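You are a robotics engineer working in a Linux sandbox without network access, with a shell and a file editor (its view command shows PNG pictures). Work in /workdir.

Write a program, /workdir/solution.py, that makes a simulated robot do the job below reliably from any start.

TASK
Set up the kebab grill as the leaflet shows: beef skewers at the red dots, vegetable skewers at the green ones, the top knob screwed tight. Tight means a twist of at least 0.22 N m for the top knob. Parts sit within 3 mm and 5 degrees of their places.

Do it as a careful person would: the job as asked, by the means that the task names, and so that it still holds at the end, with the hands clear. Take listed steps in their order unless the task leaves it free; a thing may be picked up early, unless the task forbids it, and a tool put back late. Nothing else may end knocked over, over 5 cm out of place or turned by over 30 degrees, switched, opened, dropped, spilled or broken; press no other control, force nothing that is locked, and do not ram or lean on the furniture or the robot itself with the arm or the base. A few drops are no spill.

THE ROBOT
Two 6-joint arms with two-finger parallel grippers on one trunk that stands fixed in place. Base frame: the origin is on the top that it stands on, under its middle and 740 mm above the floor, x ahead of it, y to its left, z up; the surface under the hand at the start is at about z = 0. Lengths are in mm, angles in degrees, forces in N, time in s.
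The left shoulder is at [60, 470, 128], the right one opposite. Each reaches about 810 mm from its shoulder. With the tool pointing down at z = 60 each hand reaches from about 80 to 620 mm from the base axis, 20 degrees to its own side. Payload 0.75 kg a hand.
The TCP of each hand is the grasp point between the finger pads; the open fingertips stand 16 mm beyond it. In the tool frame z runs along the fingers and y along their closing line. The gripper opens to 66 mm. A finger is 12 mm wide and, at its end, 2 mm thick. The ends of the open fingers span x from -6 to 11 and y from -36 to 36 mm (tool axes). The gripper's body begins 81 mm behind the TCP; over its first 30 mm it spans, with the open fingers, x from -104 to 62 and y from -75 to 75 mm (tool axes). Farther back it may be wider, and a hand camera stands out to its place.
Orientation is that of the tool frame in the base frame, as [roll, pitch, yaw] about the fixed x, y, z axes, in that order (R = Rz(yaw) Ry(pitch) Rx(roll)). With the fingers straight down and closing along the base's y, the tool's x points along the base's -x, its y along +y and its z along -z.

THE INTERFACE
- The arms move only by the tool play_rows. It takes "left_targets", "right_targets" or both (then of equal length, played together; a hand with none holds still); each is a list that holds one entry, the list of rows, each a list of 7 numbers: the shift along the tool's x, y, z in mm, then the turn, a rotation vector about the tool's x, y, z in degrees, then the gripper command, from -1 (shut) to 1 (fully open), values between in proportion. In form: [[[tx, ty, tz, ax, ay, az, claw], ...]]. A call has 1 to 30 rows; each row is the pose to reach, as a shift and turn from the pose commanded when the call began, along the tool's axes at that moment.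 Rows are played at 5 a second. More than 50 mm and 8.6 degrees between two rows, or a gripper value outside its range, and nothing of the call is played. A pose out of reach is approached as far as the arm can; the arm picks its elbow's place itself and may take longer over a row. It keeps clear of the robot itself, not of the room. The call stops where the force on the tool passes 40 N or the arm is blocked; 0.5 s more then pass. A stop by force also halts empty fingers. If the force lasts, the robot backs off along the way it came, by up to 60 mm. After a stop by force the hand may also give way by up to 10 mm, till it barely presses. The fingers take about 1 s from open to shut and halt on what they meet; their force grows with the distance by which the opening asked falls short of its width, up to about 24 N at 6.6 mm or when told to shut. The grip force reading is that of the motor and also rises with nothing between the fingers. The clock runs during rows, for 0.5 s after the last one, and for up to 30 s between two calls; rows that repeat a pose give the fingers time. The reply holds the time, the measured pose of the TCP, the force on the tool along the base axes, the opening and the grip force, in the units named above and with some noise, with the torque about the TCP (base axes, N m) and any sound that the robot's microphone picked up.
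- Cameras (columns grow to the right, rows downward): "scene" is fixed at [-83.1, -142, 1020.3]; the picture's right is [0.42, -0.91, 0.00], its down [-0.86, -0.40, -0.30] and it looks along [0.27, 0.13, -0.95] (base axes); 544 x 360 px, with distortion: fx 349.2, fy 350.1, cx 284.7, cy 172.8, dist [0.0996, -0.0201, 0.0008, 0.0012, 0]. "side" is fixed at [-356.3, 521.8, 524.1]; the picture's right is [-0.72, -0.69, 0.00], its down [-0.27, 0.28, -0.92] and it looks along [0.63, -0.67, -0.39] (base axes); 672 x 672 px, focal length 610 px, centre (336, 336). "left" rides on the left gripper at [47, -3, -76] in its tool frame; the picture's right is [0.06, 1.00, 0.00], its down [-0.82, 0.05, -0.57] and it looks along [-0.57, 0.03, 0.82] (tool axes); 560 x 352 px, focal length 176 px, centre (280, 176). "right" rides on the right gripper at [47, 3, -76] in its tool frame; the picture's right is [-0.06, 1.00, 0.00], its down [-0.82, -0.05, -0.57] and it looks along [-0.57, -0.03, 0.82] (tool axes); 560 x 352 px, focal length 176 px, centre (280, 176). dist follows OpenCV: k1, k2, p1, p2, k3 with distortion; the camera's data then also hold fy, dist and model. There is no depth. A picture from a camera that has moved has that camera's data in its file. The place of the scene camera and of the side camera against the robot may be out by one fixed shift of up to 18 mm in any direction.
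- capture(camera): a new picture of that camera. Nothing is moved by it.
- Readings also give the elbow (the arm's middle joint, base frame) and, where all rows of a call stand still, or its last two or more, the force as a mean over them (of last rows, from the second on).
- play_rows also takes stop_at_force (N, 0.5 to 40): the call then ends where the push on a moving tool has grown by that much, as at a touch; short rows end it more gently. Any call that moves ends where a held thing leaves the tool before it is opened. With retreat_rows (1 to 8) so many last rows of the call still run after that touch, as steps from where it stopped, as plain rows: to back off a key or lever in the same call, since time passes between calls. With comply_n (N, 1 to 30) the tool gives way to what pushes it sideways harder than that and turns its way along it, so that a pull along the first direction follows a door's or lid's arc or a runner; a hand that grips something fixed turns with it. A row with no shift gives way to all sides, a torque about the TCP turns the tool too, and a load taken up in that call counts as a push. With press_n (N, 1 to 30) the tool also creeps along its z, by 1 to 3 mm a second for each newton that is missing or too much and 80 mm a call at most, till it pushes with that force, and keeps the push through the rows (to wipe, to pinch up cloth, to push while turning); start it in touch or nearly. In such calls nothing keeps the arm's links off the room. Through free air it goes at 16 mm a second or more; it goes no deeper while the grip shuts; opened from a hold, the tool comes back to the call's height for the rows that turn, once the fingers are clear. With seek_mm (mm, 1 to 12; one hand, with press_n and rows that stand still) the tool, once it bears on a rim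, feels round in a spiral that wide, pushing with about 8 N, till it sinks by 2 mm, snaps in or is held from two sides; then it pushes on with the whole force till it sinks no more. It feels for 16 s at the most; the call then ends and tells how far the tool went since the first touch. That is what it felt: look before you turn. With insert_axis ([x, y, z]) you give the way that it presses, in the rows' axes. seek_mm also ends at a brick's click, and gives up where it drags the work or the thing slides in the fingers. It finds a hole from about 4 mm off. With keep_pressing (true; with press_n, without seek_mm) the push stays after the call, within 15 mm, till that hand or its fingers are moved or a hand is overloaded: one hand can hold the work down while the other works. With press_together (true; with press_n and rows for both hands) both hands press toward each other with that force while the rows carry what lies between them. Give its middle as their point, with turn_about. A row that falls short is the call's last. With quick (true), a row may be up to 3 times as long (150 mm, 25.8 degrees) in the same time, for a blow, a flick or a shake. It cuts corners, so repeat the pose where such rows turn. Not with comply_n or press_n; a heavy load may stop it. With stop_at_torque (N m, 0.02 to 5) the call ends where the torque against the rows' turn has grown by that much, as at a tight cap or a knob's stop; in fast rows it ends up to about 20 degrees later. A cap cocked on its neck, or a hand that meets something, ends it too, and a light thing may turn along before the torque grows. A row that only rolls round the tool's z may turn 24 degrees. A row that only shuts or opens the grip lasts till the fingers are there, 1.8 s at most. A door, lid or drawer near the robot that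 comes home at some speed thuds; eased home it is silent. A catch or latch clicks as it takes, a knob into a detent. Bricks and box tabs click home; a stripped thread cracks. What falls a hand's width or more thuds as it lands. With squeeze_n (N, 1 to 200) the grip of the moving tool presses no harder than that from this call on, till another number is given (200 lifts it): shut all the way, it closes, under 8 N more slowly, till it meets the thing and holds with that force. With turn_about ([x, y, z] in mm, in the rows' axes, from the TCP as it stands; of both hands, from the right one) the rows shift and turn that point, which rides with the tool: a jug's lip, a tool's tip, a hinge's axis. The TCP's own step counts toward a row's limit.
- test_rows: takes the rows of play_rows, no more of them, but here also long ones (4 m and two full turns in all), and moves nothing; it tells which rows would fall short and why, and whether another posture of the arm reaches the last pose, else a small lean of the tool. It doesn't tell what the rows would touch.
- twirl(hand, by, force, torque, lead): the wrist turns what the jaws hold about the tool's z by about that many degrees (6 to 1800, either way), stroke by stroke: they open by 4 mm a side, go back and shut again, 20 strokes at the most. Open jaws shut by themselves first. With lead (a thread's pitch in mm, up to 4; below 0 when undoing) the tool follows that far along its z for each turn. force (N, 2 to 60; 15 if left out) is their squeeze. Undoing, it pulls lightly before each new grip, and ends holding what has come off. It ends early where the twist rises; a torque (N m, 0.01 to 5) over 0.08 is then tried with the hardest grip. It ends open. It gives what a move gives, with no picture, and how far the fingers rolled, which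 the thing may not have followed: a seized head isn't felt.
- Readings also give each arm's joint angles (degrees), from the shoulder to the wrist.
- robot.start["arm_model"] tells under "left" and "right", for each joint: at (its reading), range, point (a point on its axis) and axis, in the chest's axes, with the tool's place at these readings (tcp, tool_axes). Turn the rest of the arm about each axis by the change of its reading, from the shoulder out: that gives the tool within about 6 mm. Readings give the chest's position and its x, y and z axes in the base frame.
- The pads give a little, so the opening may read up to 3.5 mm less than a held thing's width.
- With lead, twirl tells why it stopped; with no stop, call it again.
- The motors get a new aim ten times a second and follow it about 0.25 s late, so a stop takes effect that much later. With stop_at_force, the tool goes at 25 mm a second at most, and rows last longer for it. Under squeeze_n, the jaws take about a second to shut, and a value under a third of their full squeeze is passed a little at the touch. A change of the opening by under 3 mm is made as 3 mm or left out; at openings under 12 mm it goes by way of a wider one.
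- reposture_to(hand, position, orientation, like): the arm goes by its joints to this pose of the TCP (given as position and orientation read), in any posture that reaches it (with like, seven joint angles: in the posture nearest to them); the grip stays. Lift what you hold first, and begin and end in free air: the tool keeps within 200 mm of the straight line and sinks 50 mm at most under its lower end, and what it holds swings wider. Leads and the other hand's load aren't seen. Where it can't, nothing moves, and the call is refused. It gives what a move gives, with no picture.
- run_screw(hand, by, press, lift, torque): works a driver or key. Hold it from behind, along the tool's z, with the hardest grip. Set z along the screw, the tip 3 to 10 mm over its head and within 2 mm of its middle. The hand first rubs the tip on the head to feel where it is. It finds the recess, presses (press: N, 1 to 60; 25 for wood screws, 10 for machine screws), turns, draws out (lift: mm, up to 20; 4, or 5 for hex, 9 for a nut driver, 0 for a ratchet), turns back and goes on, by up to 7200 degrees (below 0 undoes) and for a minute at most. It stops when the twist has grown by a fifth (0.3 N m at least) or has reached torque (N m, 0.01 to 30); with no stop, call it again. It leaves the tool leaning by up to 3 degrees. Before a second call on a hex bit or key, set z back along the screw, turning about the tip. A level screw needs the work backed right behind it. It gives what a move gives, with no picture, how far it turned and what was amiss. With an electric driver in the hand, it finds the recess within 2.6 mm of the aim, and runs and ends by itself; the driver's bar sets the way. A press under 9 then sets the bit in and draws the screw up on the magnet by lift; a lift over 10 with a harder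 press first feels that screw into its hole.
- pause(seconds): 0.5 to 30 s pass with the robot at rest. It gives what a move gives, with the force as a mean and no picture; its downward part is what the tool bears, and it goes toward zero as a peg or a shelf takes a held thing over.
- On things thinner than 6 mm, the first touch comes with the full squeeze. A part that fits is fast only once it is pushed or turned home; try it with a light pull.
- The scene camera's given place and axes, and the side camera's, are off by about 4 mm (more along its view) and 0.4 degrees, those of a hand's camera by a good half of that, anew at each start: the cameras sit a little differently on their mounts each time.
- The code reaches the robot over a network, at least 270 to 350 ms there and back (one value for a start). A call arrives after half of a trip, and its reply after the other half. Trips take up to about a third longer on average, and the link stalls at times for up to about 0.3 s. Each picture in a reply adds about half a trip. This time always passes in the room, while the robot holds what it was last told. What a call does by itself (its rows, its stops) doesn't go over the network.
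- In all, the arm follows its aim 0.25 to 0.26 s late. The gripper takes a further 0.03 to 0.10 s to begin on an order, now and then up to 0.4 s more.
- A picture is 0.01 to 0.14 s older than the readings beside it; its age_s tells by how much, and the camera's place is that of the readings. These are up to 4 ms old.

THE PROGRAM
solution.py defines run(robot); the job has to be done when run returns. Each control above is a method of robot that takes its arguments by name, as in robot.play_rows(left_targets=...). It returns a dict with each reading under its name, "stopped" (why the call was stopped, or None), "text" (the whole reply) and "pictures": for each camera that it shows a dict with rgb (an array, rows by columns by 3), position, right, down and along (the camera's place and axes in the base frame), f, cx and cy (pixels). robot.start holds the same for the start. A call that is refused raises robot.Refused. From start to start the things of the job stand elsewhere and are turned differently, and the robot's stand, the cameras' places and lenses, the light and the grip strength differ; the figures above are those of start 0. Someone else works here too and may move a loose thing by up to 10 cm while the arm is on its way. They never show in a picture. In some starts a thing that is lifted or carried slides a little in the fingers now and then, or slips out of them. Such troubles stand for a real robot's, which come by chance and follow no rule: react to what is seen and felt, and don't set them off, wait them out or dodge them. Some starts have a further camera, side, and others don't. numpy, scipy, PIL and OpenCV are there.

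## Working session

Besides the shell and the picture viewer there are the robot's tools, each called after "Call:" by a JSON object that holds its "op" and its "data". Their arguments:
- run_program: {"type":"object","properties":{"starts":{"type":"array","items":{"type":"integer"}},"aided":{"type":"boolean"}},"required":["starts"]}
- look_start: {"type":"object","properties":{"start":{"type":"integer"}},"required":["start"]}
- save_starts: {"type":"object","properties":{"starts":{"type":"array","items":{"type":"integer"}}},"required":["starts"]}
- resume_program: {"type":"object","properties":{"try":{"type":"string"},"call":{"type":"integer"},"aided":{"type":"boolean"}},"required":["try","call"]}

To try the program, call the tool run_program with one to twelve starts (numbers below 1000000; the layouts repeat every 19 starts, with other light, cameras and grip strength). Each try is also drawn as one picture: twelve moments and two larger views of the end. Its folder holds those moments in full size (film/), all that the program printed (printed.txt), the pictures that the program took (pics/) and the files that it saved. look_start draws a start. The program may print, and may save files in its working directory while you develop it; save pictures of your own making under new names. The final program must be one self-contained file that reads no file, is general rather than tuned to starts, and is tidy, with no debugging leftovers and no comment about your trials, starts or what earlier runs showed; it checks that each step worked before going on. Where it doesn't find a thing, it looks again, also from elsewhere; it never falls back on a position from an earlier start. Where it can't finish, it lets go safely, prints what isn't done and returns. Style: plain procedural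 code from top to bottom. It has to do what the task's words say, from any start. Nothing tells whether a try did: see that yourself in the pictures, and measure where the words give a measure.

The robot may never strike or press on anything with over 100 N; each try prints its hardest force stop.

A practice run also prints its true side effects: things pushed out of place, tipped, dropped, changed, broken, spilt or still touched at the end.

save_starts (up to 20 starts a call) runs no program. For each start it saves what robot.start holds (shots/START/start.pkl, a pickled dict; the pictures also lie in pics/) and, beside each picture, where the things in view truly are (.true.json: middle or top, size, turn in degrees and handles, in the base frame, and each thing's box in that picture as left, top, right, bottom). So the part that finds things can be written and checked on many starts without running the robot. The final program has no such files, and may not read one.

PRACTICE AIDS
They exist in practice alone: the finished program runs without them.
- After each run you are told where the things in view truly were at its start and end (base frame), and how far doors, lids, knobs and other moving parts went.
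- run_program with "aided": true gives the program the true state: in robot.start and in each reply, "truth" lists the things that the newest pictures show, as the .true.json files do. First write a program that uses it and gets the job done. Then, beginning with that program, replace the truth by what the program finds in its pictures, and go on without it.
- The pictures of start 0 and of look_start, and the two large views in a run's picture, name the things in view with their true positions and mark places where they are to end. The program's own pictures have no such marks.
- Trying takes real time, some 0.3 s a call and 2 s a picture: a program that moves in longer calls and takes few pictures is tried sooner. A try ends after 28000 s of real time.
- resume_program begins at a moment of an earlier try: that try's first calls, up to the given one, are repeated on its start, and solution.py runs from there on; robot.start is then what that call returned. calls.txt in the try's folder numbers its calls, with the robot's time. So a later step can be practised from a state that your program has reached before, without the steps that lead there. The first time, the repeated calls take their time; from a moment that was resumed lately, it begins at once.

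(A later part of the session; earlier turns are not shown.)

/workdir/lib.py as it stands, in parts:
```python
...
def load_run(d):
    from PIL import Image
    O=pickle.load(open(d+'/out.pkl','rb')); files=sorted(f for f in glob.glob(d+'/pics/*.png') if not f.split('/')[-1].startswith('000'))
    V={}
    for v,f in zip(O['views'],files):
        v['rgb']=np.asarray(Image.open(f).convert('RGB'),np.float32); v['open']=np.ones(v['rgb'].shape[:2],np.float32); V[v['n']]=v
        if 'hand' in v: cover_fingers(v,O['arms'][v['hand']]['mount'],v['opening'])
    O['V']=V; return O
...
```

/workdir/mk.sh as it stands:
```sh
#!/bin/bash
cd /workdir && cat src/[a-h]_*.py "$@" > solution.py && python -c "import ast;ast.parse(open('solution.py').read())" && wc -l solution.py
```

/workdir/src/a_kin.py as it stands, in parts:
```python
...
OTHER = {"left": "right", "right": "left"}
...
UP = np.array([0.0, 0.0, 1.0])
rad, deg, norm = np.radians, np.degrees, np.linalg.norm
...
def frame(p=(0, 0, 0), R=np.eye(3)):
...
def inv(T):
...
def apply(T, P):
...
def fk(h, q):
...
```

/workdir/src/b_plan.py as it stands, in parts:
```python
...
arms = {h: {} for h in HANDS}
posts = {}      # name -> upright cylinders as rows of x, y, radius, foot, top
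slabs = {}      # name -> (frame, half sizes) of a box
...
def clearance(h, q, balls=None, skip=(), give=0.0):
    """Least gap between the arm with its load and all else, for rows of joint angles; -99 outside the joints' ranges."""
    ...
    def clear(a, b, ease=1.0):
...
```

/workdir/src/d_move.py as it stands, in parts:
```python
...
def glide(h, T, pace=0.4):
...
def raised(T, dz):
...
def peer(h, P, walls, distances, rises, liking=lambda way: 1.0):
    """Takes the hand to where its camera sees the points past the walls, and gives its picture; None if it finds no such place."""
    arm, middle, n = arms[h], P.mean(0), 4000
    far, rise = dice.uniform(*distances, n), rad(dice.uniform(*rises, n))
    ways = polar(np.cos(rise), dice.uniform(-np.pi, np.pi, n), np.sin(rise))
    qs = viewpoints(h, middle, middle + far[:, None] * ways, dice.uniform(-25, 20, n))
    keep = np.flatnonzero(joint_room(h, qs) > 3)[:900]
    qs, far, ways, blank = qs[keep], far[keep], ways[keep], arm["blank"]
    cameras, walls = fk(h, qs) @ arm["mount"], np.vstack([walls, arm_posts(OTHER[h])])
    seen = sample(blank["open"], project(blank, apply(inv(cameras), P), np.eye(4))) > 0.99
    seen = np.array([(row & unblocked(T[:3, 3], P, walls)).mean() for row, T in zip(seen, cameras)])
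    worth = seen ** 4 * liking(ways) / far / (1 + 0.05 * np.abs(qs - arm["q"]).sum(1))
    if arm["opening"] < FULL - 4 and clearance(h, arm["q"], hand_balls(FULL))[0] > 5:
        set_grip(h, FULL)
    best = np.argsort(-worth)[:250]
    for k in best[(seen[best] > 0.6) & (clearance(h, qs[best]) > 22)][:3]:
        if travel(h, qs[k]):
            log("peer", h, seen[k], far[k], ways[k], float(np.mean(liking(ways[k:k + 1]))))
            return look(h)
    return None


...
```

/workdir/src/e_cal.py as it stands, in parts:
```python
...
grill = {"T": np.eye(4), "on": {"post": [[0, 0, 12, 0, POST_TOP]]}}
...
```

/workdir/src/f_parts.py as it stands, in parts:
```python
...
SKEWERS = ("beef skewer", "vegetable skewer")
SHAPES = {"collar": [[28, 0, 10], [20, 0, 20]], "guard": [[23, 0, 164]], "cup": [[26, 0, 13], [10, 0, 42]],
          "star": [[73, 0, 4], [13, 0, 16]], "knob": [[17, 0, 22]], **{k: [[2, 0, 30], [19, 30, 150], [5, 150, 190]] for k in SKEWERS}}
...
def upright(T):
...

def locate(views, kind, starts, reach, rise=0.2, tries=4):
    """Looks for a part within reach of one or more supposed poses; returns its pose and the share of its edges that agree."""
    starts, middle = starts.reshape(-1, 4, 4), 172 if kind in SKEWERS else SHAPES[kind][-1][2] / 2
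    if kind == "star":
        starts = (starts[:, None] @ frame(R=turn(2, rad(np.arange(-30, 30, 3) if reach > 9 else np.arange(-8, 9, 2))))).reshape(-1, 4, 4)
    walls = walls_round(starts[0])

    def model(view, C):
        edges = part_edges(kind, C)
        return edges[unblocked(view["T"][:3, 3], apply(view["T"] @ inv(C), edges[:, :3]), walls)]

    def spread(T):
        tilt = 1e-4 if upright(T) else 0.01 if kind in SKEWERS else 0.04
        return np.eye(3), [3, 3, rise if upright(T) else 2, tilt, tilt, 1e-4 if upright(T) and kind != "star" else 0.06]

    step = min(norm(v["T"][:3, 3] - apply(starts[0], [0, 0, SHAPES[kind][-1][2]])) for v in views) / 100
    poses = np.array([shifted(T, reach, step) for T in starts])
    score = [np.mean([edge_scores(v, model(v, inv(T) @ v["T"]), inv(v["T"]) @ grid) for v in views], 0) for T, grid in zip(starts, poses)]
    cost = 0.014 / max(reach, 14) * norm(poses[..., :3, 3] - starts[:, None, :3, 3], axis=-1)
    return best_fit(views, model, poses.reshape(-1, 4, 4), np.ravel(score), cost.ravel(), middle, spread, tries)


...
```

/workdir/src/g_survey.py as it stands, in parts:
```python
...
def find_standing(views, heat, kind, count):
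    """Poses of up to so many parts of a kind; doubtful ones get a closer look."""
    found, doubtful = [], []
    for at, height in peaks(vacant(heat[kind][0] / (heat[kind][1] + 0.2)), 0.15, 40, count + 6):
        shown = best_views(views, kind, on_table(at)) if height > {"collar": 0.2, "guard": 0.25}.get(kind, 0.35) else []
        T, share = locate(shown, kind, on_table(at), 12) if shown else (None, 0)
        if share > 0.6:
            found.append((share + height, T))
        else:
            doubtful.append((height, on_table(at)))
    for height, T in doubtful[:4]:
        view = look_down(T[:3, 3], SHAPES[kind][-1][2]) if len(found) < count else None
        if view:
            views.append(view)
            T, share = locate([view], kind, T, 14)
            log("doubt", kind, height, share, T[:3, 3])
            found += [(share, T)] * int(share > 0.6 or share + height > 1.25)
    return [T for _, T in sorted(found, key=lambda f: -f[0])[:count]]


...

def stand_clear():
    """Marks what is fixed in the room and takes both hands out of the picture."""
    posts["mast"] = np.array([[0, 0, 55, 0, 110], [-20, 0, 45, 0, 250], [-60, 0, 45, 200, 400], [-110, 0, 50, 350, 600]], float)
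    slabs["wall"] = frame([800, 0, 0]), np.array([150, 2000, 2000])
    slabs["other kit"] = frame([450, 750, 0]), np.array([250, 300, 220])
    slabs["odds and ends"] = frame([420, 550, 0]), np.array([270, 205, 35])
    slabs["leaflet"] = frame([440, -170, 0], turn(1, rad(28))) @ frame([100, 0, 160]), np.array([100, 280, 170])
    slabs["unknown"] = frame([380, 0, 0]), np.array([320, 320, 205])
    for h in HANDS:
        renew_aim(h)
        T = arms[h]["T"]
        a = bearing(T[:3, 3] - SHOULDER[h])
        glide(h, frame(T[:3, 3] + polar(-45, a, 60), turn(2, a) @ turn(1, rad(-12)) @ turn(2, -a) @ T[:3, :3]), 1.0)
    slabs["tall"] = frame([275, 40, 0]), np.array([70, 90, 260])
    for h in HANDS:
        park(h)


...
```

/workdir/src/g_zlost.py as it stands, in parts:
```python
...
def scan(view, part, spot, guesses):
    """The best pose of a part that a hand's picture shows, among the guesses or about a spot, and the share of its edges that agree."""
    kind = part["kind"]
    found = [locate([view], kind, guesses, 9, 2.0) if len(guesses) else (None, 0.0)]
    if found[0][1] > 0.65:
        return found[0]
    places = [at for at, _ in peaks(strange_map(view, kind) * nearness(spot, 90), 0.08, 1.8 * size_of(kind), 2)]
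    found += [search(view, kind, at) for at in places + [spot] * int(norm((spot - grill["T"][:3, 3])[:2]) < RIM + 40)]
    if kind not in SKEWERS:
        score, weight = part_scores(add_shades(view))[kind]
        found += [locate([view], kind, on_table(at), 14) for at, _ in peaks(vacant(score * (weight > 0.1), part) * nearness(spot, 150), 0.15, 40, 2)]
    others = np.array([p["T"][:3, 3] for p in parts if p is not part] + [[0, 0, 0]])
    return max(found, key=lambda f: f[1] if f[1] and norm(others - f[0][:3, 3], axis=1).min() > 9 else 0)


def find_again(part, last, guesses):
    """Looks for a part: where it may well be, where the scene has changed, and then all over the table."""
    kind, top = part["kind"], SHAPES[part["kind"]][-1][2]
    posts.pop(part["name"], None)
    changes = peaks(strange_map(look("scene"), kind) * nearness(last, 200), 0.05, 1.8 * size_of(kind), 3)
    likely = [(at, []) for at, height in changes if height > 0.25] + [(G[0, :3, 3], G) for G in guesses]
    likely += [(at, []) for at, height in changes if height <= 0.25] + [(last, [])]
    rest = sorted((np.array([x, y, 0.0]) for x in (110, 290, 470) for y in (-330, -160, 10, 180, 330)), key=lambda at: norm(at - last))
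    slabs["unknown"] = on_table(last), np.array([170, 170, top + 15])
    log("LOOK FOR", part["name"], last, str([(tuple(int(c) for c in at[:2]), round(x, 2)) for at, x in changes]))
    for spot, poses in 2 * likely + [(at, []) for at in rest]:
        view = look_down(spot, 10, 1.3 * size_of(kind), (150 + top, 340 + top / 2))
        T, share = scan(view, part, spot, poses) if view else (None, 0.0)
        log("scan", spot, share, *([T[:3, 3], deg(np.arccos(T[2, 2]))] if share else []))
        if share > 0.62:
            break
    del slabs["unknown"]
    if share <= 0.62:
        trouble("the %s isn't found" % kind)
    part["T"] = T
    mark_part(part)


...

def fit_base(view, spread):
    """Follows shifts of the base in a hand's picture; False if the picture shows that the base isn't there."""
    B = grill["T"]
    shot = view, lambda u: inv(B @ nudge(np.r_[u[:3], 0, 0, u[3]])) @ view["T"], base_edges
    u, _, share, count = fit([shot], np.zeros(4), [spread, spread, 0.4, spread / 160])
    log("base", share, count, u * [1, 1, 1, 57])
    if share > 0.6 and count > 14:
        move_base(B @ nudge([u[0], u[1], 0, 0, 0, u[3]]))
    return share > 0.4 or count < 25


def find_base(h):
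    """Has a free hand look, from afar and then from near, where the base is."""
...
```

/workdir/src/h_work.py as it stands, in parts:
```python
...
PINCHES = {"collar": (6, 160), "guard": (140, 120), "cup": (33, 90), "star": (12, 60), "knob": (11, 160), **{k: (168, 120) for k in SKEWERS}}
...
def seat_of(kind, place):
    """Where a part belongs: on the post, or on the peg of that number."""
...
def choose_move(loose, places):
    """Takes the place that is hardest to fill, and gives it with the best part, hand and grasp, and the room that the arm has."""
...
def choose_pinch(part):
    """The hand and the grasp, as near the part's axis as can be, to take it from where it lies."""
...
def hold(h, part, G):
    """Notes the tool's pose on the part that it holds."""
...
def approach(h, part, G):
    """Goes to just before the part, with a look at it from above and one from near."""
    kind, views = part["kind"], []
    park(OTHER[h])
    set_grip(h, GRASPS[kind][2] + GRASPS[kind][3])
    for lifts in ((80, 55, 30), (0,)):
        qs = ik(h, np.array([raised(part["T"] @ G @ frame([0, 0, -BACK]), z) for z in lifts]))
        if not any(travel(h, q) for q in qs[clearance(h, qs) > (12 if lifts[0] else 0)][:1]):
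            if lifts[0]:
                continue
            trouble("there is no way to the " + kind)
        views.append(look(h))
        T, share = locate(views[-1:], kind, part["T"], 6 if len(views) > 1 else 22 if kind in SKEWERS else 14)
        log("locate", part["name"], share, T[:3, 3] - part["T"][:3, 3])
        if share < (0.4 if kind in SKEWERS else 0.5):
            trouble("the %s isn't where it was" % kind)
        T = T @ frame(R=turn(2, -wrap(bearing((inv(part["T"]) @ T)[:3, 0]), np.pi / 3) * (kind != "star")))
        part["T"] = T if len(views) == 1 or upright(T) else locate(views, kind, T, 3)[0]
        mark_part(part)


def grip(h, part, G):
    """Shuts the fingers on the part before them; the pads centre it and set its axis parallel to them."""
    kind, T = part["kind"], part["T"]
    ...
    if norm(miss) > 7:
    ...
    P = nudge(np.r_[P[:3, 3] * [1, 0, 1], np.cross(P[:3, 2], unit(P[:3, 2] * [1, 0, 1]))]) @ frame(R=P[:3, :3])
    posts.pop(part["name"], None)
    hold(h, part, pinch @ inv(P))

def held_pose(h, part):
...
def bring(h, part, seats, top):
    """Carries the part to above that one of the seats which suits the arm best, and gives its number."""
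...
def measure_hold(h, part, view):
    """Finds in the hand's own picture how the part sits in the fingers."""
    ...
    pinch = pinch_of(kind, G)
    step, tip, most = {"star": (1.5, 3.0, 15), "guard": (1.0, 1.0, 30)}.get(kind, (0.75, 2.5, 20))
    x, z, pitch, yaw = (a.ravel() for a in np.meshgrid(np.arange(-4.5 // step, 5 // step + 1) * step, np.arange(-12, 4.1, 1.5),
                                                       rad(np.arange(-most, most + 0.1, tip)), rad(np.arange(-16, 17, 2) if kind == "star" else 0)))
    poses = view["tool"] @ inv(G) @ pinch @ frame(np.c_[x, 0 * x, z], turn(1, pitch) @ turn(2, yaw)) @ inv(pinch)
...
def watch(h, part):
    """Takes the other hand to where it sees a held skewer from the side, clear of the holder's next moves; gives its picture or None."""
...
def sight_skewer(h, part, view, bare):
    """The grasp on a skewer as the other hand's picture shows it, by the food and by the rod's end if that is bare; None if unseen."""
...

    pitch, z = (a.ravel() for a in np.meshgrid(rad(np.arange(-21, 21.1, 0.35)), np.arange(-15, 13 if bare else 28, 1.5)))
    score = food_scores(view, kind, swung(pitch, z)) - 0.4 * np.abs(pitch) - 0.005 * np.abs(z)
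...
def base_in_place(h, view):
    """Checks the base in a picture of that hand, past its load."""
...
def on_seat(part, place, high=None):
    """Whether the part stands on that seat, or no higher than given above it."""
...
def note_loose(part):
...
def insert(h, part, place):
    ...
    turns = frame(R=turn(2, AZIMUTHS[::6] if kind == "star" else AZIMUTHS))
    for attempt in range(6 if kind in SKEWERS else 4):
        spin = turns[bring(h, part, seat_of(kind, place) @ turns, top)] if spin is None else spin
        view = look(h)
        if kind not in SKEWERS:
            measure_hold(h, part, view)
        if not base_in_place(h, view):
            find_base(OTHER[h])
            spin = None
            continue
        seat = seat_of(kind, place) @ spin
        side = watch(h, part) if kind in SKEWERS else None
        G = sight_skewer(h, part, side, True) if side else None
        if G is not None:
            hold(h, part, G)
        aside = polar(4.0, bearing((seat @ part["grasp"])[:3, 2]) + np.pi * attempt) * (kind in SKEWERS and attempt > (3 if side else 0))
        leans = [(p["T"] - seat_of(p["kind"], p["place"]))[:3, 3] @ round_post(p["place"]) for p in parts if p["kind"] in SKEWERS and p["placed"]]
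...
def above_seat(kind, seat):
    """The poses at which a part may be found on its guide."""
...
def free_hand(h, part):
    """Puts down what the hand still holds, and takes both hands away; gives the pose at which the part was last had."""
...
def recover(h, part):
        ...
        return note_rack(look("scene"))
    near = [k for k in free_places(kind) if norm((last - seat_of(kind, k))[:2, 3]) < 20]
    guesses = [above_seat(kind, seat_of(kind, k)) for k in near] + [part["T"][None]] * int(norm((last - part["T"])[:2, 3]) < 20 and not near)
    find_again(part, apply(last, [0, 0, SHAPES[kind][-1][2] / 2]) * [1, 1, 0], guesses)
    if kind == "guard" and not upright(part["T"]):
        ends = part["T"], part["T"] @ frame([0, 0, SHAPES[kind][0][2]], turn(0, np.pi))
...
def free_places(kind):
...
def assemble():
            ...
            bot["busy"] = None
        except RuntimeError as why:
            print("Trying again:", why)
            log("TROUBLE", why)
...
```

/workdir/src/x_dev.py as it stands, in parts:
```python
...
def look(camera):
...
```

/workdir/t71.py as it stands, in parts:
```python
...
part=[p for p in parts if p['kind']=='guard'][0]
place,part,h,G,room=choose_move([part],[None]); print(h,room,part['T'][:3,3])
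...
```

```bash
cd /workdir && python - <<'E'
import re
def sub(f,a,b,n=1):
    s=open(f).read(); assert s.count(a)>=1,(f,a); assert n!=1 or s.count(a)==1,(f,a,s.count(a)); open(f,'w').write(s.replace(a,b))
sub('src/f_parts.py','def locate(views, kind, starts, reach, rise=0.2, tries=4):','def locate(views, kind, starts, reach, rise=0.2, tries=4, lean=1e-4):')
sub('src/f_parts.py','tilt = 1e-4 if upright(T) else 0.01 if kind in SKEWERS else 0.04','tilt = lean if upright(T) else 0.01 if kind in SKEWERS else 0.04')
sub('src/d_move.py','''    best = np.argsort(-worth)[:250]
    for k in best[(seen[best] > 0.6) & (clearance(h, qs[best]) > 22)][:3]:
''','''    best = np.argsort(-worth)
    gaps = np.concatenate([clearance(h, qs[some]) for some in np.array_split(best, 5)])
    for k in best[(seen[best] > 0.6) & (gaps > 22)][:3]:
''')
sub('src/g_survey.py','''        if share > 0.6:
            found.append''','''        if share > 0.6 or share + height > 1.3:
            found.append''')
E
cat > t86.py <<'E'
from lib import *
def log(*a): pass
d='runs/013_start29'; O=load_run(d); V=O['V']; arms.update(O['arms'])
S=pickle.loads(O['states'][sorted(O['states'])[-14]]); print(sorted(O['states'])); posts.update(S['posts']); grill.update(S['grill']); posts.pop('guard 1',0); print(list(posts), grill['T'][:3,3])
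G=above_seat('guard',seat_of('guard',None))
for n in (29,31,32):
    for lean in (1e-4,.02,.04):
        T,share=locate([V[n]],'guard',G,9,2.0,lean=lean); print(n,lean,'%.2f'%share,apply(T,[0,0,82])-grill['T'][:3,3],deg(np.arccos(T[2,2])))
E
python t86.py
```

```text
[48, 54, 88, 102, 119, 164, 210, 255, 300, 345, 393, 440, 485, 530, 575]
['mast', 'base', 'post', 'rack', 'beef skewer 1', 'beef skewer 2', 'beef skewer 3', 'vegetable skewer 1', 'vegetable skewer 2', 'vegetable skewer 3', 'star 1', 'collar 1', 'cup 1', 'cup 2', 'cup 3', 'cup 4', 'cup 5', 'cup 6', 'knob 1'] [246.9   84.22   0.63]
29 0.0001 0.60 [ -2.5   -5.54 144.  ] 0.00016121860006724806
29 0.02 0.73 [ -6.25  -1.   147.95] 1.918850621967779
29 0.04 0.73 [ -6.82  -0.4  148.37] 2.5367452919005102
31 0.0001 0.60 [ -4.19  -1.06 135.99] 0.0003615144185818171
31 0.02 0.71 [ -5.08  -1.69 148.61] 1.8369473059438435
31 0.04 0.71 [ -5.09  -1.71 148.58] 1.8517511321826277
32 0.0001 0.62 [ -7.93  -3.44 147.14] 0.0003137998549870208
32 0.02 0.80 [ -5.46  -0.95 148.4 ] 1.8189932192326719
32 0.04 0.80 [ -5.47  -0.96 148.42] 1.84119515947173
```

```bash
cd /workdir && cat > sub.py <<'E'
def sub(f,a,b,n=1):
    s=open(f).read(); assert s.count(a)==n,(f,a,s.count(a)); open(f,'w').write(s.replace(a,b))
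E
python - <<'E'
from sub import sub
H='src/h_work.py'; Z='src/g_zlost.py'
sub(Z,'found = [locate([view], kind, guesses, 9, 2.0) if len(guesses) else (None, 0.0)]','found = [locate([view], kind, guesses, 9, 2.0, lean=1e-4 if kind in SKEWERS else 0.02) if len(guesses) else (None, 0.0)]')
sub(Z,'''def fit_base(view, spread):
    """Follows shifts of the base in a hand's picture; False if the picture shows that the base isn't there."""''','''def fit_base(view, spread, track=True):
    """False if a hand's picture shows that the base isn't where it was; small shifts are tracked."""''')
sub(Z,'if share > 0.6 and count > 14:','if track and share > 0.6 and count > 14:')
sub(H,'''        views.append(look(h))
        T, share = locate(views[-1:]''','''        views.append(look(h))
        del posts[part["name"]]
        T, share = locate(views[-1:]''')
sub(H,'np.arange(-15, 13 if bare else 28, 1.5)','np.arange(-27, 13 if bare else 28, 1.5)')
sub(H,'''    step, tip, most = {"star": (1.5, 3.0, 15), "guard": (1.0, 1.0, 30)}.get(kind, (0.75, 2.5, 20))
    x, z, pitch, yaw = (a.ravel() for a in np.meshgrid(np.arange(-4.5 // step, 5 // step + 1) * step, np.arange(-12, 4.1, 1.5),
''','''    step, tip, most, slide = {"star": (1.5, 3.0, 15, 12), "guard": (1.0, 1.0, 30, 21)}.get(kind, (0.75, 2.5, 20, 18))
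    x, z, pitch, yaw = (a.ravel() for a in np.meshgrid(np.arange(-4.5 // step, 5 // step + 1) * step, np.arange(-slide, 4.1, 1.5),
''')
sub(H,'''    for attempt in range(6 if kind in SKEWERS else 4):
        spin = turns[bring(h, part, seat_of(kind, place) @ turns, top)] if spin is None else spin
        view = look(h)
        if kind not in SKEWERS:
            measure_hold(h, part, view)
        if not base_in_place(h, view):
            find_base(OTHER[h])
            spin = None
            continue
        seat = seat_of(kind, place) @ spin
        side = watch(h, part) if kind in SKEWERS else None
        G = sight_skewer(h, part, side, True) if side else None
        if G is not None:
            hold(h, part, G)
        aside =''','''    for attempt in range(7 if kind in SKEWERS else 5):
        spin = turns[bring(h, part, seat_of(kind, place) @ turns, top)] if spin is None else spin
        view = look(h)
        if kind not in SKEWERS:
            measure_hold(h, part, view)
        there = base_in_place(h, view)
        side = watch(h, part) if there and kind in SKEWERS else None
        if not there or side and not fit_base(side, 0.8, False) or attempt == 1 and kind in ("star", "knob"):
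            find_base(OTHER[h])
            spin = None
            continue
        seat = seat_of(kind, place) @ spin
        G = sight_skewer(h, part, side, True) if side else None
        if G is not None:
            slid = (held_pose(h, part) - arms[h]["T"] @ inv(G))[2, 3]
            hold(h, part, G)
            if slid > 9:
                glide(h, raised(fk(h, arms[h]["goal"]), slid), 0.2)
                continue
        aside =''')
sub(H,'attempt > (3 if side else 0)','attempt > (4 if side else 0)')
E
sed -n '/^def recover/,/^# ----/p' src/h_work.py | head -5; cat t73.py; cat dry.py | head -60
```

```text
def recover(h, part):
    """Frees the hand and finds the part again, which may have been moved, have fallen, or have slid into its place."""
    kind = part["kind"]
    note_loose(part)
    last, B = free_hand(h, part), grill["T"]
exec(open('t71.py').read().split("R=setup(14)")[0])
def log(*a):
    if a[0]=='MOUNT': OUT.append('%s%d%s/%d'%(a[3][0],round(a[5]),a[6][0],a[4]))
    if a[0]=='bring' and not a[1]: OUT.append('FREE')
    if a[0]=='PINCH': OUT.append('PINCH %s%d r%d/%d'%(a[2][0],a[3],a[4],a[5]))
    if a[0]=='PUT DOWN': OUT.append('DOWN %d'%a[2])
def find_again(part,last,guesses):
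    T=part['T']; tilt=deg(np.arccos(np.clip(T[2,2],-1,1))); k=part['kind']
    t,z=min(RESTS[k],key=lambda r:abs(r[0]-tilt)-(25 if r[0]==0 and k!='guard' else 0))
    part['T']=frame([*T[:2,3],z],turn(2,bearing(T[:3,2]) if t else 0)@turn(1,rad(t))); OUT.append('rest%d'%t)
    if k=='guard' and t: pass
    mark_part(part)
watch=lambda h,p:None
kind=sys.argv[1].replace('_',' '); rng=np.random.default_rng(int(sys.argv[2]))
for trial in range(int(sys.argv[3])):
    s=int(rng.integers(19)); R=setup(s); OUT.clear(); t0=time.time()
    if not any(p['kind']=='star' for p in parts): add_part('star',frame([560,170,0]))
    for k in STEPS:
        if k==kind: break
        for p,pl in zip([p for p in parts if p['kind']==k],STEPS[k]): p['T']=seat_of(k,pl); note_placed(p,pl)
    mine=[p for p in parts if p['kind']==kind]
    for p,pl in list(zip(mine,STEPS[kind]))[1:]: p['T']=seat_of(kind,pl); note_placed(p,pl)
    part=mine[0]; part['grasp']=np.eye(4); posts.pop(part['name'])
    rests=[r for r in RESTS[kind] if r[0]] or RESTS[kind]; t,z=rests[rng.integers(len(rests))]
    while True:
        T=frame([rng.uniform(120,480),rng.uniform(-300,330),z],turn(2,rng.uniform(0,7))@turn(1,rad(t)))
        b=part_balls(kind); C=apply(T,b[:,:3])
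        if gap_to_posts(C,b[:,3],np.vstack(list(posts.values())))>2 and C[:,0].max()<470 and (norm((T[:3,3]-grill['T'][:3,3])[:2])<260): break
    part['T']=T; mark_part(part)
    try:
        if kind=='guard': 
            ends = part["T"], part["T"] @ frame([0, 0, SHAPES[kind][0][2]], turn(0, np.pi))
            part["T"] = max(ends, key=lambda T: choose_move([dict(part, T=T)], [None])[-1])
        for n in range(4):
            if part['placed']: break
            do_step(kind)
    except RuntimeError as e: OUT.append('TROUBLE %s'%e)
    except Exception as e:
        import traceback; OUT.append(traceback.format_exc()[-700:])
    print(s,t,T[:2,3].round(),'yaw %d'%deg(bearing(T[:3,2])),' '.join(OUT),'OK' if part['placed'] else 'FAILED','cpu %.0fs'%(time.time()-t0),flush=True)
exec(open('t28.py').read().split("if __name__")[0])
OUT=[]
def log(*a):
    if a[0]=='MOUNT': OUT.append('%s:%s%d%s/%d'%(a[1][:2],a[3][0],round(a[5]),a[6][0],a[4]))
    if a[0]=='bring' and not a[1]: OUT.append('FREE')
    if a[0]=='TROUBLE': OUT.append('TROUBLE %s'%a[1]); raise Exception(a[1])
    if a[0]=='peer': OUT.append('(%.1f %d %.2f)'%(a[2],a[3],a[5]))
    if a[0] in('PINCH','PUT DOWN'): OUT.append(str(a))
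    if a[0]=='range': OUT.append('range %d'%(a[2]-a[1]))
def checkpoint(t): pass
locate=lambda v,k,T,*a,**kw:(T.reshape(-1,4,4)[0],1.0)
measure_hold=lambda h,p,v:None
sight_skewer=lambda *a:None
fit_base=lambda v,s:True
holding=lambda h,p:True
sits_well=lambda p,k:on_seat(p,k)
_fo=foot_of
foot_of=lambda h,p,s:np.maximum(_fo(h,p,s),[-99,-99,0])
_watch=watch
def watch(h,p):
    v=_watch(h,p)
    if v is None: OUT.append('(NONE)')
    return v
_sd=screw_down
def screw_down(p):
    try: _sd(p)
    except RuntimeError as e: OUT.append(str(e)[-12:]); p['tight']=True
if __name__=='__main__':
  for s in map(int,sys.argv[1:]):
    R=setup(s); OUT.clear(); t0=time.time()
    if not any(p['kind']=='star' for p in parts): add_part('star',frame([560,170,0]))
    try: assemble(); finish()
    except Exception as e:
        import traceback; OUT.append(traceback.format_exc()[-600:])
    print(s,' '.join(OUT),'sim %.0f cpu %.0fs'%(R.clock,time.time()-t0),flush=True)
```

```bash
cd /workdir && python - <<'E'
from sub import sub
H='src/h_work.py'; Z='src/g_zlost.py'; G='src/g_survey.py'
sub(H,'del posts[part["name"]]\n        T, share','posts.pop(part["name"], None)\n        T, share')
sub(G,'''def stand_clear():
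''','''def mark_clutter(x, gap):
    """Marks the low things that lie about on the left, but for a lane of that half width at x."""
    for side, end in ((-1, 150), (1, 690)):
        half = max(side * (end - x) - gap, 0) / 2
        slabs["clutter", side] = frame([end - side * half, 550, 0]), np.array([half, 205, 35 if half else 0])


def stand_clear():
''')
sub(G,'''    slabs["odds and ends"] = frame([420, 550, 0]), np.array([270, 205, 35])
''','''    mark_clutter(420, 0)
''')
sub(H,'''    note_loose(part)
    last, B = free_hand(h, part), grill["T"]
''','''    note_loose(part)
    held = len(arms[h]["load"]) > 0
    last, B = free_hand(h, part), grill["T"]
''')
sub(H,'''    near = [k for k in free_places(kind) if norm((last - seat_of(kind, k))[:2, 3]) < 20]
    guesses = [above_seat(kind, seat_of(kind, k)) for k in near] + [part["T"][None]] * int(norm((last - part["T"])[:2, 3]) < 20 and not near)
    find_again(part, apply(last, [0, 0, SHAPES[kind][-1][2] / 2]) * [1, 1, 0], guesses)
''','''    if held:
        part["left hand at"] = last
    lasts = [last] + [T for T in [part.get("left hand at", last)] if norm((T - last)[:2, 3]) > 40]
    near = [k for k in free_places(kind) if any(norm((T - seat_of(kind, k))[:2, 3]) < 20 for T in lasts)]
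    guesses = [part["T"][None]] * int(norm((last - part["T"])[:2, 3]) < 20 and not any(on_seat(part, k, 30) for k in near))
    find_again(part, [apply(T, [0, 0, SHAPES[kind][-1][2] / 2]) * [1, 1, 0] for T in lasts], guesses + [above_seat(kind, seat_of(kind, k)) for k in near])
    x, y, z = apply(part["T"], PINCHES[kind][0] * UP)
    mark_clutter(x, 55 * (y > 310 and z < 50))
''')
sub(Z,'''def find_again(part, last, guesses):
    """Looks for a part: where it may well be, where the scene has changed, and then all over the table."""
    kind, top = part["kind"], SHAPES[part["kind"]][-1][2]
''','''def find_again(part, lasts, guesses):
    """Looks for a part: where the scene has changed, at the guessed poses, about its last places, and then all over the table."""
    kind, top, last = part["kind"], SHAPES[part["kind"]][-1][2], lasts[0]
''')
sub(Z,'''if height <= 0.25] + [(last, [])]''','''if height <= 0.25] + [(at, []) for at in lasts]''')
sub(H,'"left hand at"','"let go at"',2)
sub(H,'''        except RuntimeError as why:
            print("Trying again:", why)''','''        except (RuntimeError, ValueError) as why:
            print("Trying again:", why)''')
sub(H,'''    except RuntimeError as why:
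        print("Stopped:", why)''','''    except Exception as why:
        print("Stopped:", why)''')
E
sed -i 's/fit_base=lambda v,s:True/fit_base=lambda v,s,t=0:True/' dry.py
cat > t87.py <<'E'
from lib import *
def log(*a): print(*a)
d='runs/013_start35'; O=load_run(d); ks=sorted(O['states'])
for k in ks[-7:-4]:
    S=pickle.loads(O['states'][k]); posts.clear(); posts.update(S['posts']); grill.update(S['grill']); slabs.update(S['slabs']); slabs.pop('odds and ends'); arms.update(S['arms'])
    part=[p for p in S['parts'] if p['name']=='beef skewer 3'][0]
    x,y,z=apply(part['T'],168*UP); print(x,y,z); mark_clutter(x,55)
    print(choose_move([part],[3])[-1])
    try: choose_pinch(part)
    except RuntimeError as e: print(e)
E
python t87.py
```

```text
427.01732886805684 366.0338868348548 11.338315401016507
-40.39201354980469Traceback (most recent call last):
  File "/workdir/t87.py", line 9, in <module>
    try: choose_pinch(part)
         ~~~~~~~~~~~~^^^^^^
  File "<string>", line 1459, in choose_pinch
NameError: name 'log' is not defined
```

```bash
cd /workdir && echo "def log(*a):
    if LOUD: print(*a)
LOUD=[]" >> lib.py && sed -i 's/^def log(\*a): print(\*a)/LOUD.append(1)/' t87.py && cat >> t87.py <<'E'
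for name in list(slabs):
    s=slabs.pop(name)
    print(name,end=' ')
    try: choose_pinch(part)
    except RuntimeError as e: pass
    slabs[name]=s
E
python t87.py
```

```text
427.01732886805684 366.0338868348548 11.338315401016507
-40.39201354980469
PINCH beef skewer 3 left 90 1 13.141075426532376
426.9048123230991 366.26275159635065 10.214440781927062
-41.82218933105469
PINCH beef skewer 3 left 90 1 12.009702021075833
427.2572352661491 366.7580009079452 10.732292483726729
-41.552154541015625
PINCH beef skewer 3 left 90 1 12.532096201373685
wall PINCH beef skewer 3 left 90 1 12.532096201373685
other kit PINCH beef skewer 3 left 80 1 11.72282701153909
leaflet PINCH beef skewer 3 left 90 1 12.532096201373685
('clutter', -1) PINCH beef skewer 3 left 90 1 12.532096201373685
('clutter', 1) PINCH beef skewer 3 left 90 1 12.532096201373685
```

```bash
cd /workdir && cat > t88.py <<'E'
import lib
from lib import *
R=[]
lib.log=lambda *a: R.append(a) if a[0]=='side' else None
for d in sorted(glob.glob('runs/01[23]_start*')):
    O=load_run(d); V=O['V']; arms.update(O['arms']); out=[]
    L=[l.split() for l in open(d+'/log.txt').read().split('\n') if ' side ' in l]; old={int(w[2][1:]):[float(x) for x in w[4:7]] for w in L}
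    for n,v in V.items():
        if v.get('side'):
            h=OTHER[v['hand']]; arms[h]['T']=v['holder']; part={'kind':v['kind'],'grasp':v['G1']}
            bare=not V[n-1].get('side')
            lib.sight_skewer(h,part,v,bare); a=R[-1]
            if abs(a[3]-old[n][2])>2: out.append('p%d %s old %s new %.2f %.1f %.1f'%(n,'bare' if bare else 'in',old[n],*a[1:4]))
    print(d[5:],len(old),out,flush=True)
E
python t88.py
```

```text
012_start0 12 []
012_start21 15 []
012_start23 12 []
012_start25 14 []
012_start27 13 []
012_start32 13 []
012_start33 13 []
012_start36 12 []
012_start49 12 []
013_start20 12 ['p62 bare old [0.84, 1.01, -3.0] new -0.01 -0.0 0.0', 'p63 in old [0.79, -1.01, -4.5] new -0.00 -0.0 0.0', 'p81 in old [0.83, -2.02, -3.0] new -0.00 -0.0 0.0', 'p86 bare old [0.69, -3.02, -3.0] new -0.00 -0.0 0.0', 'p87 in old [0.67, -11.09, -4.5] new -0.00 -0.0 0.0', 'p93 in old [0.68, 1.01, -1.5] new 0.06 -0.0 18.0']
013_start26 13 []
013_start29 0 []
013_start34 21 ['p58 in old [0.78, -1.01, -3.0] new 0.04 42.3 10.5', 'p76 bare old [0.8, 6.05, 1.5] new 0.01 -13.1 -4.5', 'p86 bare old [0.36, -60.48, 4.5] new 0.04 -1.0 0.0', 'p92 bare old [0.31, -60.48, 9.0] new -0.00 -0.0 0.0', 'p107 bare old [0.8, -0.0, -3.0] new -0.00 -0.0 0.0', 'p108 in old [0.82, -1.01, -6.0] new -0.00 -0.0 0.0', 'p116 in old [0.84, -0.0, -3.0] new -0.00 -0.0 0.0', 'p122 in old [0.82, -4.03, -3.0] new 0.00 -0.0 0.0']
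013_start35 4 []
013_start38 12 []
013_start41 19 ['p96 bare old [0.36, -12.1, 12.0] new 0.56 -22.2 -25.5']
013_start43 0 []
013_start44 12 []
```

```bash
cd /workdir && sed -i "s/files=sorted(f for f in glob.glob(d+'\/pics\/\*.png') if not f.split('\/')\[-1\].startswith('000'))/files=sorted((f for f in glob.glob(d+'\/pics\/*.png') if not f.split('\/')[-1].startswith('000')),key=lambda f:int(f.split('\/')[-1].split('_')[0]))/" lib.py && grep -c "key=lambda f:int" lib.py; (timeout 500 python dry.py 5 9 10 > d1.txt 2>&1 &) ; timeout 500 python dry.py 12 16 18 > d2.txt 2>&1; sleep 20; cat d1.txt d2.txt | cut -c1-600; cat t78.py | head -30
```

```text
1
While clearing up: the right arm has no clear way back
5 co:r46o/7 gu:r50o/22 cu:l33o/10 cu:r33o/20 cu:r25o/16 cu:r25o/16 cu:r33o/24 cu:r25o/16 be:l35u/19 (1.0 185 0.90) be:l25u/20 (1.0 167 0.68) be:l25u/18 (1.0 208 0.20) ve:l35u/12 (1.0 187 0.97) ve:l25u/19 (1.0 182 0.88) ve:l25u/22 (1.0 204 0.20) (1.0 154 1.00) st:l20o/13 kn:r20o/12 range 160 't get tight sim 1236 cpu 77s
9 co:r46o/7 gu:r50o/19 cu:l25o/16 cu:r42o/14 cu:r25o/16 cu:r25o/16 cu:r25o/16 cu:r25o/16 be:l25u/18 (1.0 169 0.96) be:l25u/22 (1.0 177 0.94) be:l25u/24 (1.0 244 0.32) ve:l25u/15 (1.0 149 0.96) ve:l25u/16 (0.9 162 0.40) ve:l25u/23 (1.0 215 0.38) (1.0 149 1.00) st:l20o/14 kn:r20o/12 range 160 't get tight sim 1262 cpu 58s
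While clearing up: the left arm has no clear way back
While clearing up: the left arm has no clear way back
10 co:r46o/7 gu:l50o/22 cu:l33o/14 cu:l33o/20 cu:r42o/19 cu:r25o/16 cu:r25o/16 cu:r25o/16 be:l25u/18 (1.0 203 0.71) be:l25u/20 (1.0 162 0.89) be:l25u/23 (1.0 159 0.89) ve:l25u/16 (1.0 153 0.87) ve:l25u/19 (1.0 207 1.01) ve:l25u/19 (1.0 246 0.85) (1.0 145 1.00) st:l20u/14 kn:r36o/12 range 249 't get tight sim 1218 cpu 71s
While clearing up: the right arm has no clear way back
While clearing up: the right arm has no clear way back
12 co:r46o/7 gu:l50o/19 cu:l33o/19 cu:l25o/16 cu:r25o/16 cu:r25o/16 cu:r25o/16 cu:r33o/20 be:l35u/18 (1.0 153 0.98) be:l25u/21 (0.9 161 0.80) be:l25u/23 (1.0 205 1.00) ve:r55u/20 (1.0 259 0.69) ve:l25u/19 (1.0 168 0.98) ve:l25u/23 (1.0 228 0.73) (1.0 190 1.00) st:l20u/14 kn:r20o/12 range 130 't get tight sim 1239 cpu 64s
While clearing up: the left arm has no clear way back
While clearing up: the left arm has no clear way back
16 co:r46o/7 gu:r50o/21 cu:l50o/8 cu:l33o/14 cu:r25o/16 cu:r25o/16 cu:r25o/16 cu:r42o/17 be:l25u/17 (1.0 175 1.00) be:l25u/19 (1.0 224 1.01) be:l25u/18 (1.0 174 0.90) ve:l25u/14 (1.0 180 1.01) ve:l25u/24 (1.0 216 0.81) ve:l25u/19 (1.0 182 0.87) (1.0 158 1.00) st:l20u/14 kn:r20o/12 range 150 't get tight sim 1231 cpu 84s
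18 co:r46o/6 gu:r50o/22 cu:l42o/18 cu:r33o/18 cu:r25o/16 cu:r25o/16 cu:r33o/20 cu:r25o/16 be:l25u/18 (1.0 184 0.71) be:l25u/22 (1.0 156 0.87) be:l25u/24 (1.0 269 0.32) ve:l25u/16 (1.0 155 1.02) ve:l25u/19 (1.0 187 0.88) ve:l25u/19 (1.0 239 0.63) (1.0 171 1.00) st:l20u/14 kn:r20o/12 range 190 't get tight sim 1284 cpu 56s
# dry run of the scenario harness, for python errors only
exec(open('dry.py').read().split("if __name__=='__main__':\n  for s in map")[0].replace("exec(open('t28.py').read().split(\"if __name__\")[0])","exec(open('t28.py').read().split('if __name'+'__')[0])"))
def log(*a):
    if a[0] in('TROUBLE','EVENT','EVENT by','UNDO','LOOK FOR','BASE AT','TRUE'): OUT.append(' '.join(map(str,a[:2]))[:40])
watch=lambda h,p:None
_scan=scan
def scan(view,part,spot,guesses):
    _scan(view,part,spot,guesses); return part['T'],1.0
exec(open('src/y_scen.py').read())
for n in map(int,sys.argv[1:]):
    R=setup(n); OUT.clear(); EV.clear(); NTH.clear(); EV.update(SCEN[n]); bot['first scene']=look('scene')['rgb']
    if not any(p['kind']=='star' for p in parts): add_part('star',frame([560,170,0]))
    try: assemble()
    except Exception as e:
        import traceback; OUT.append(traceback.format_exc()[-900:])
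    print(n,OUT,flush=True)
```

```bash
cd /workdir && cp -r src bak/src_014 && ./mk.sh src/x_dev.py src/y_full.py
```

```text
2171 solution.py
```

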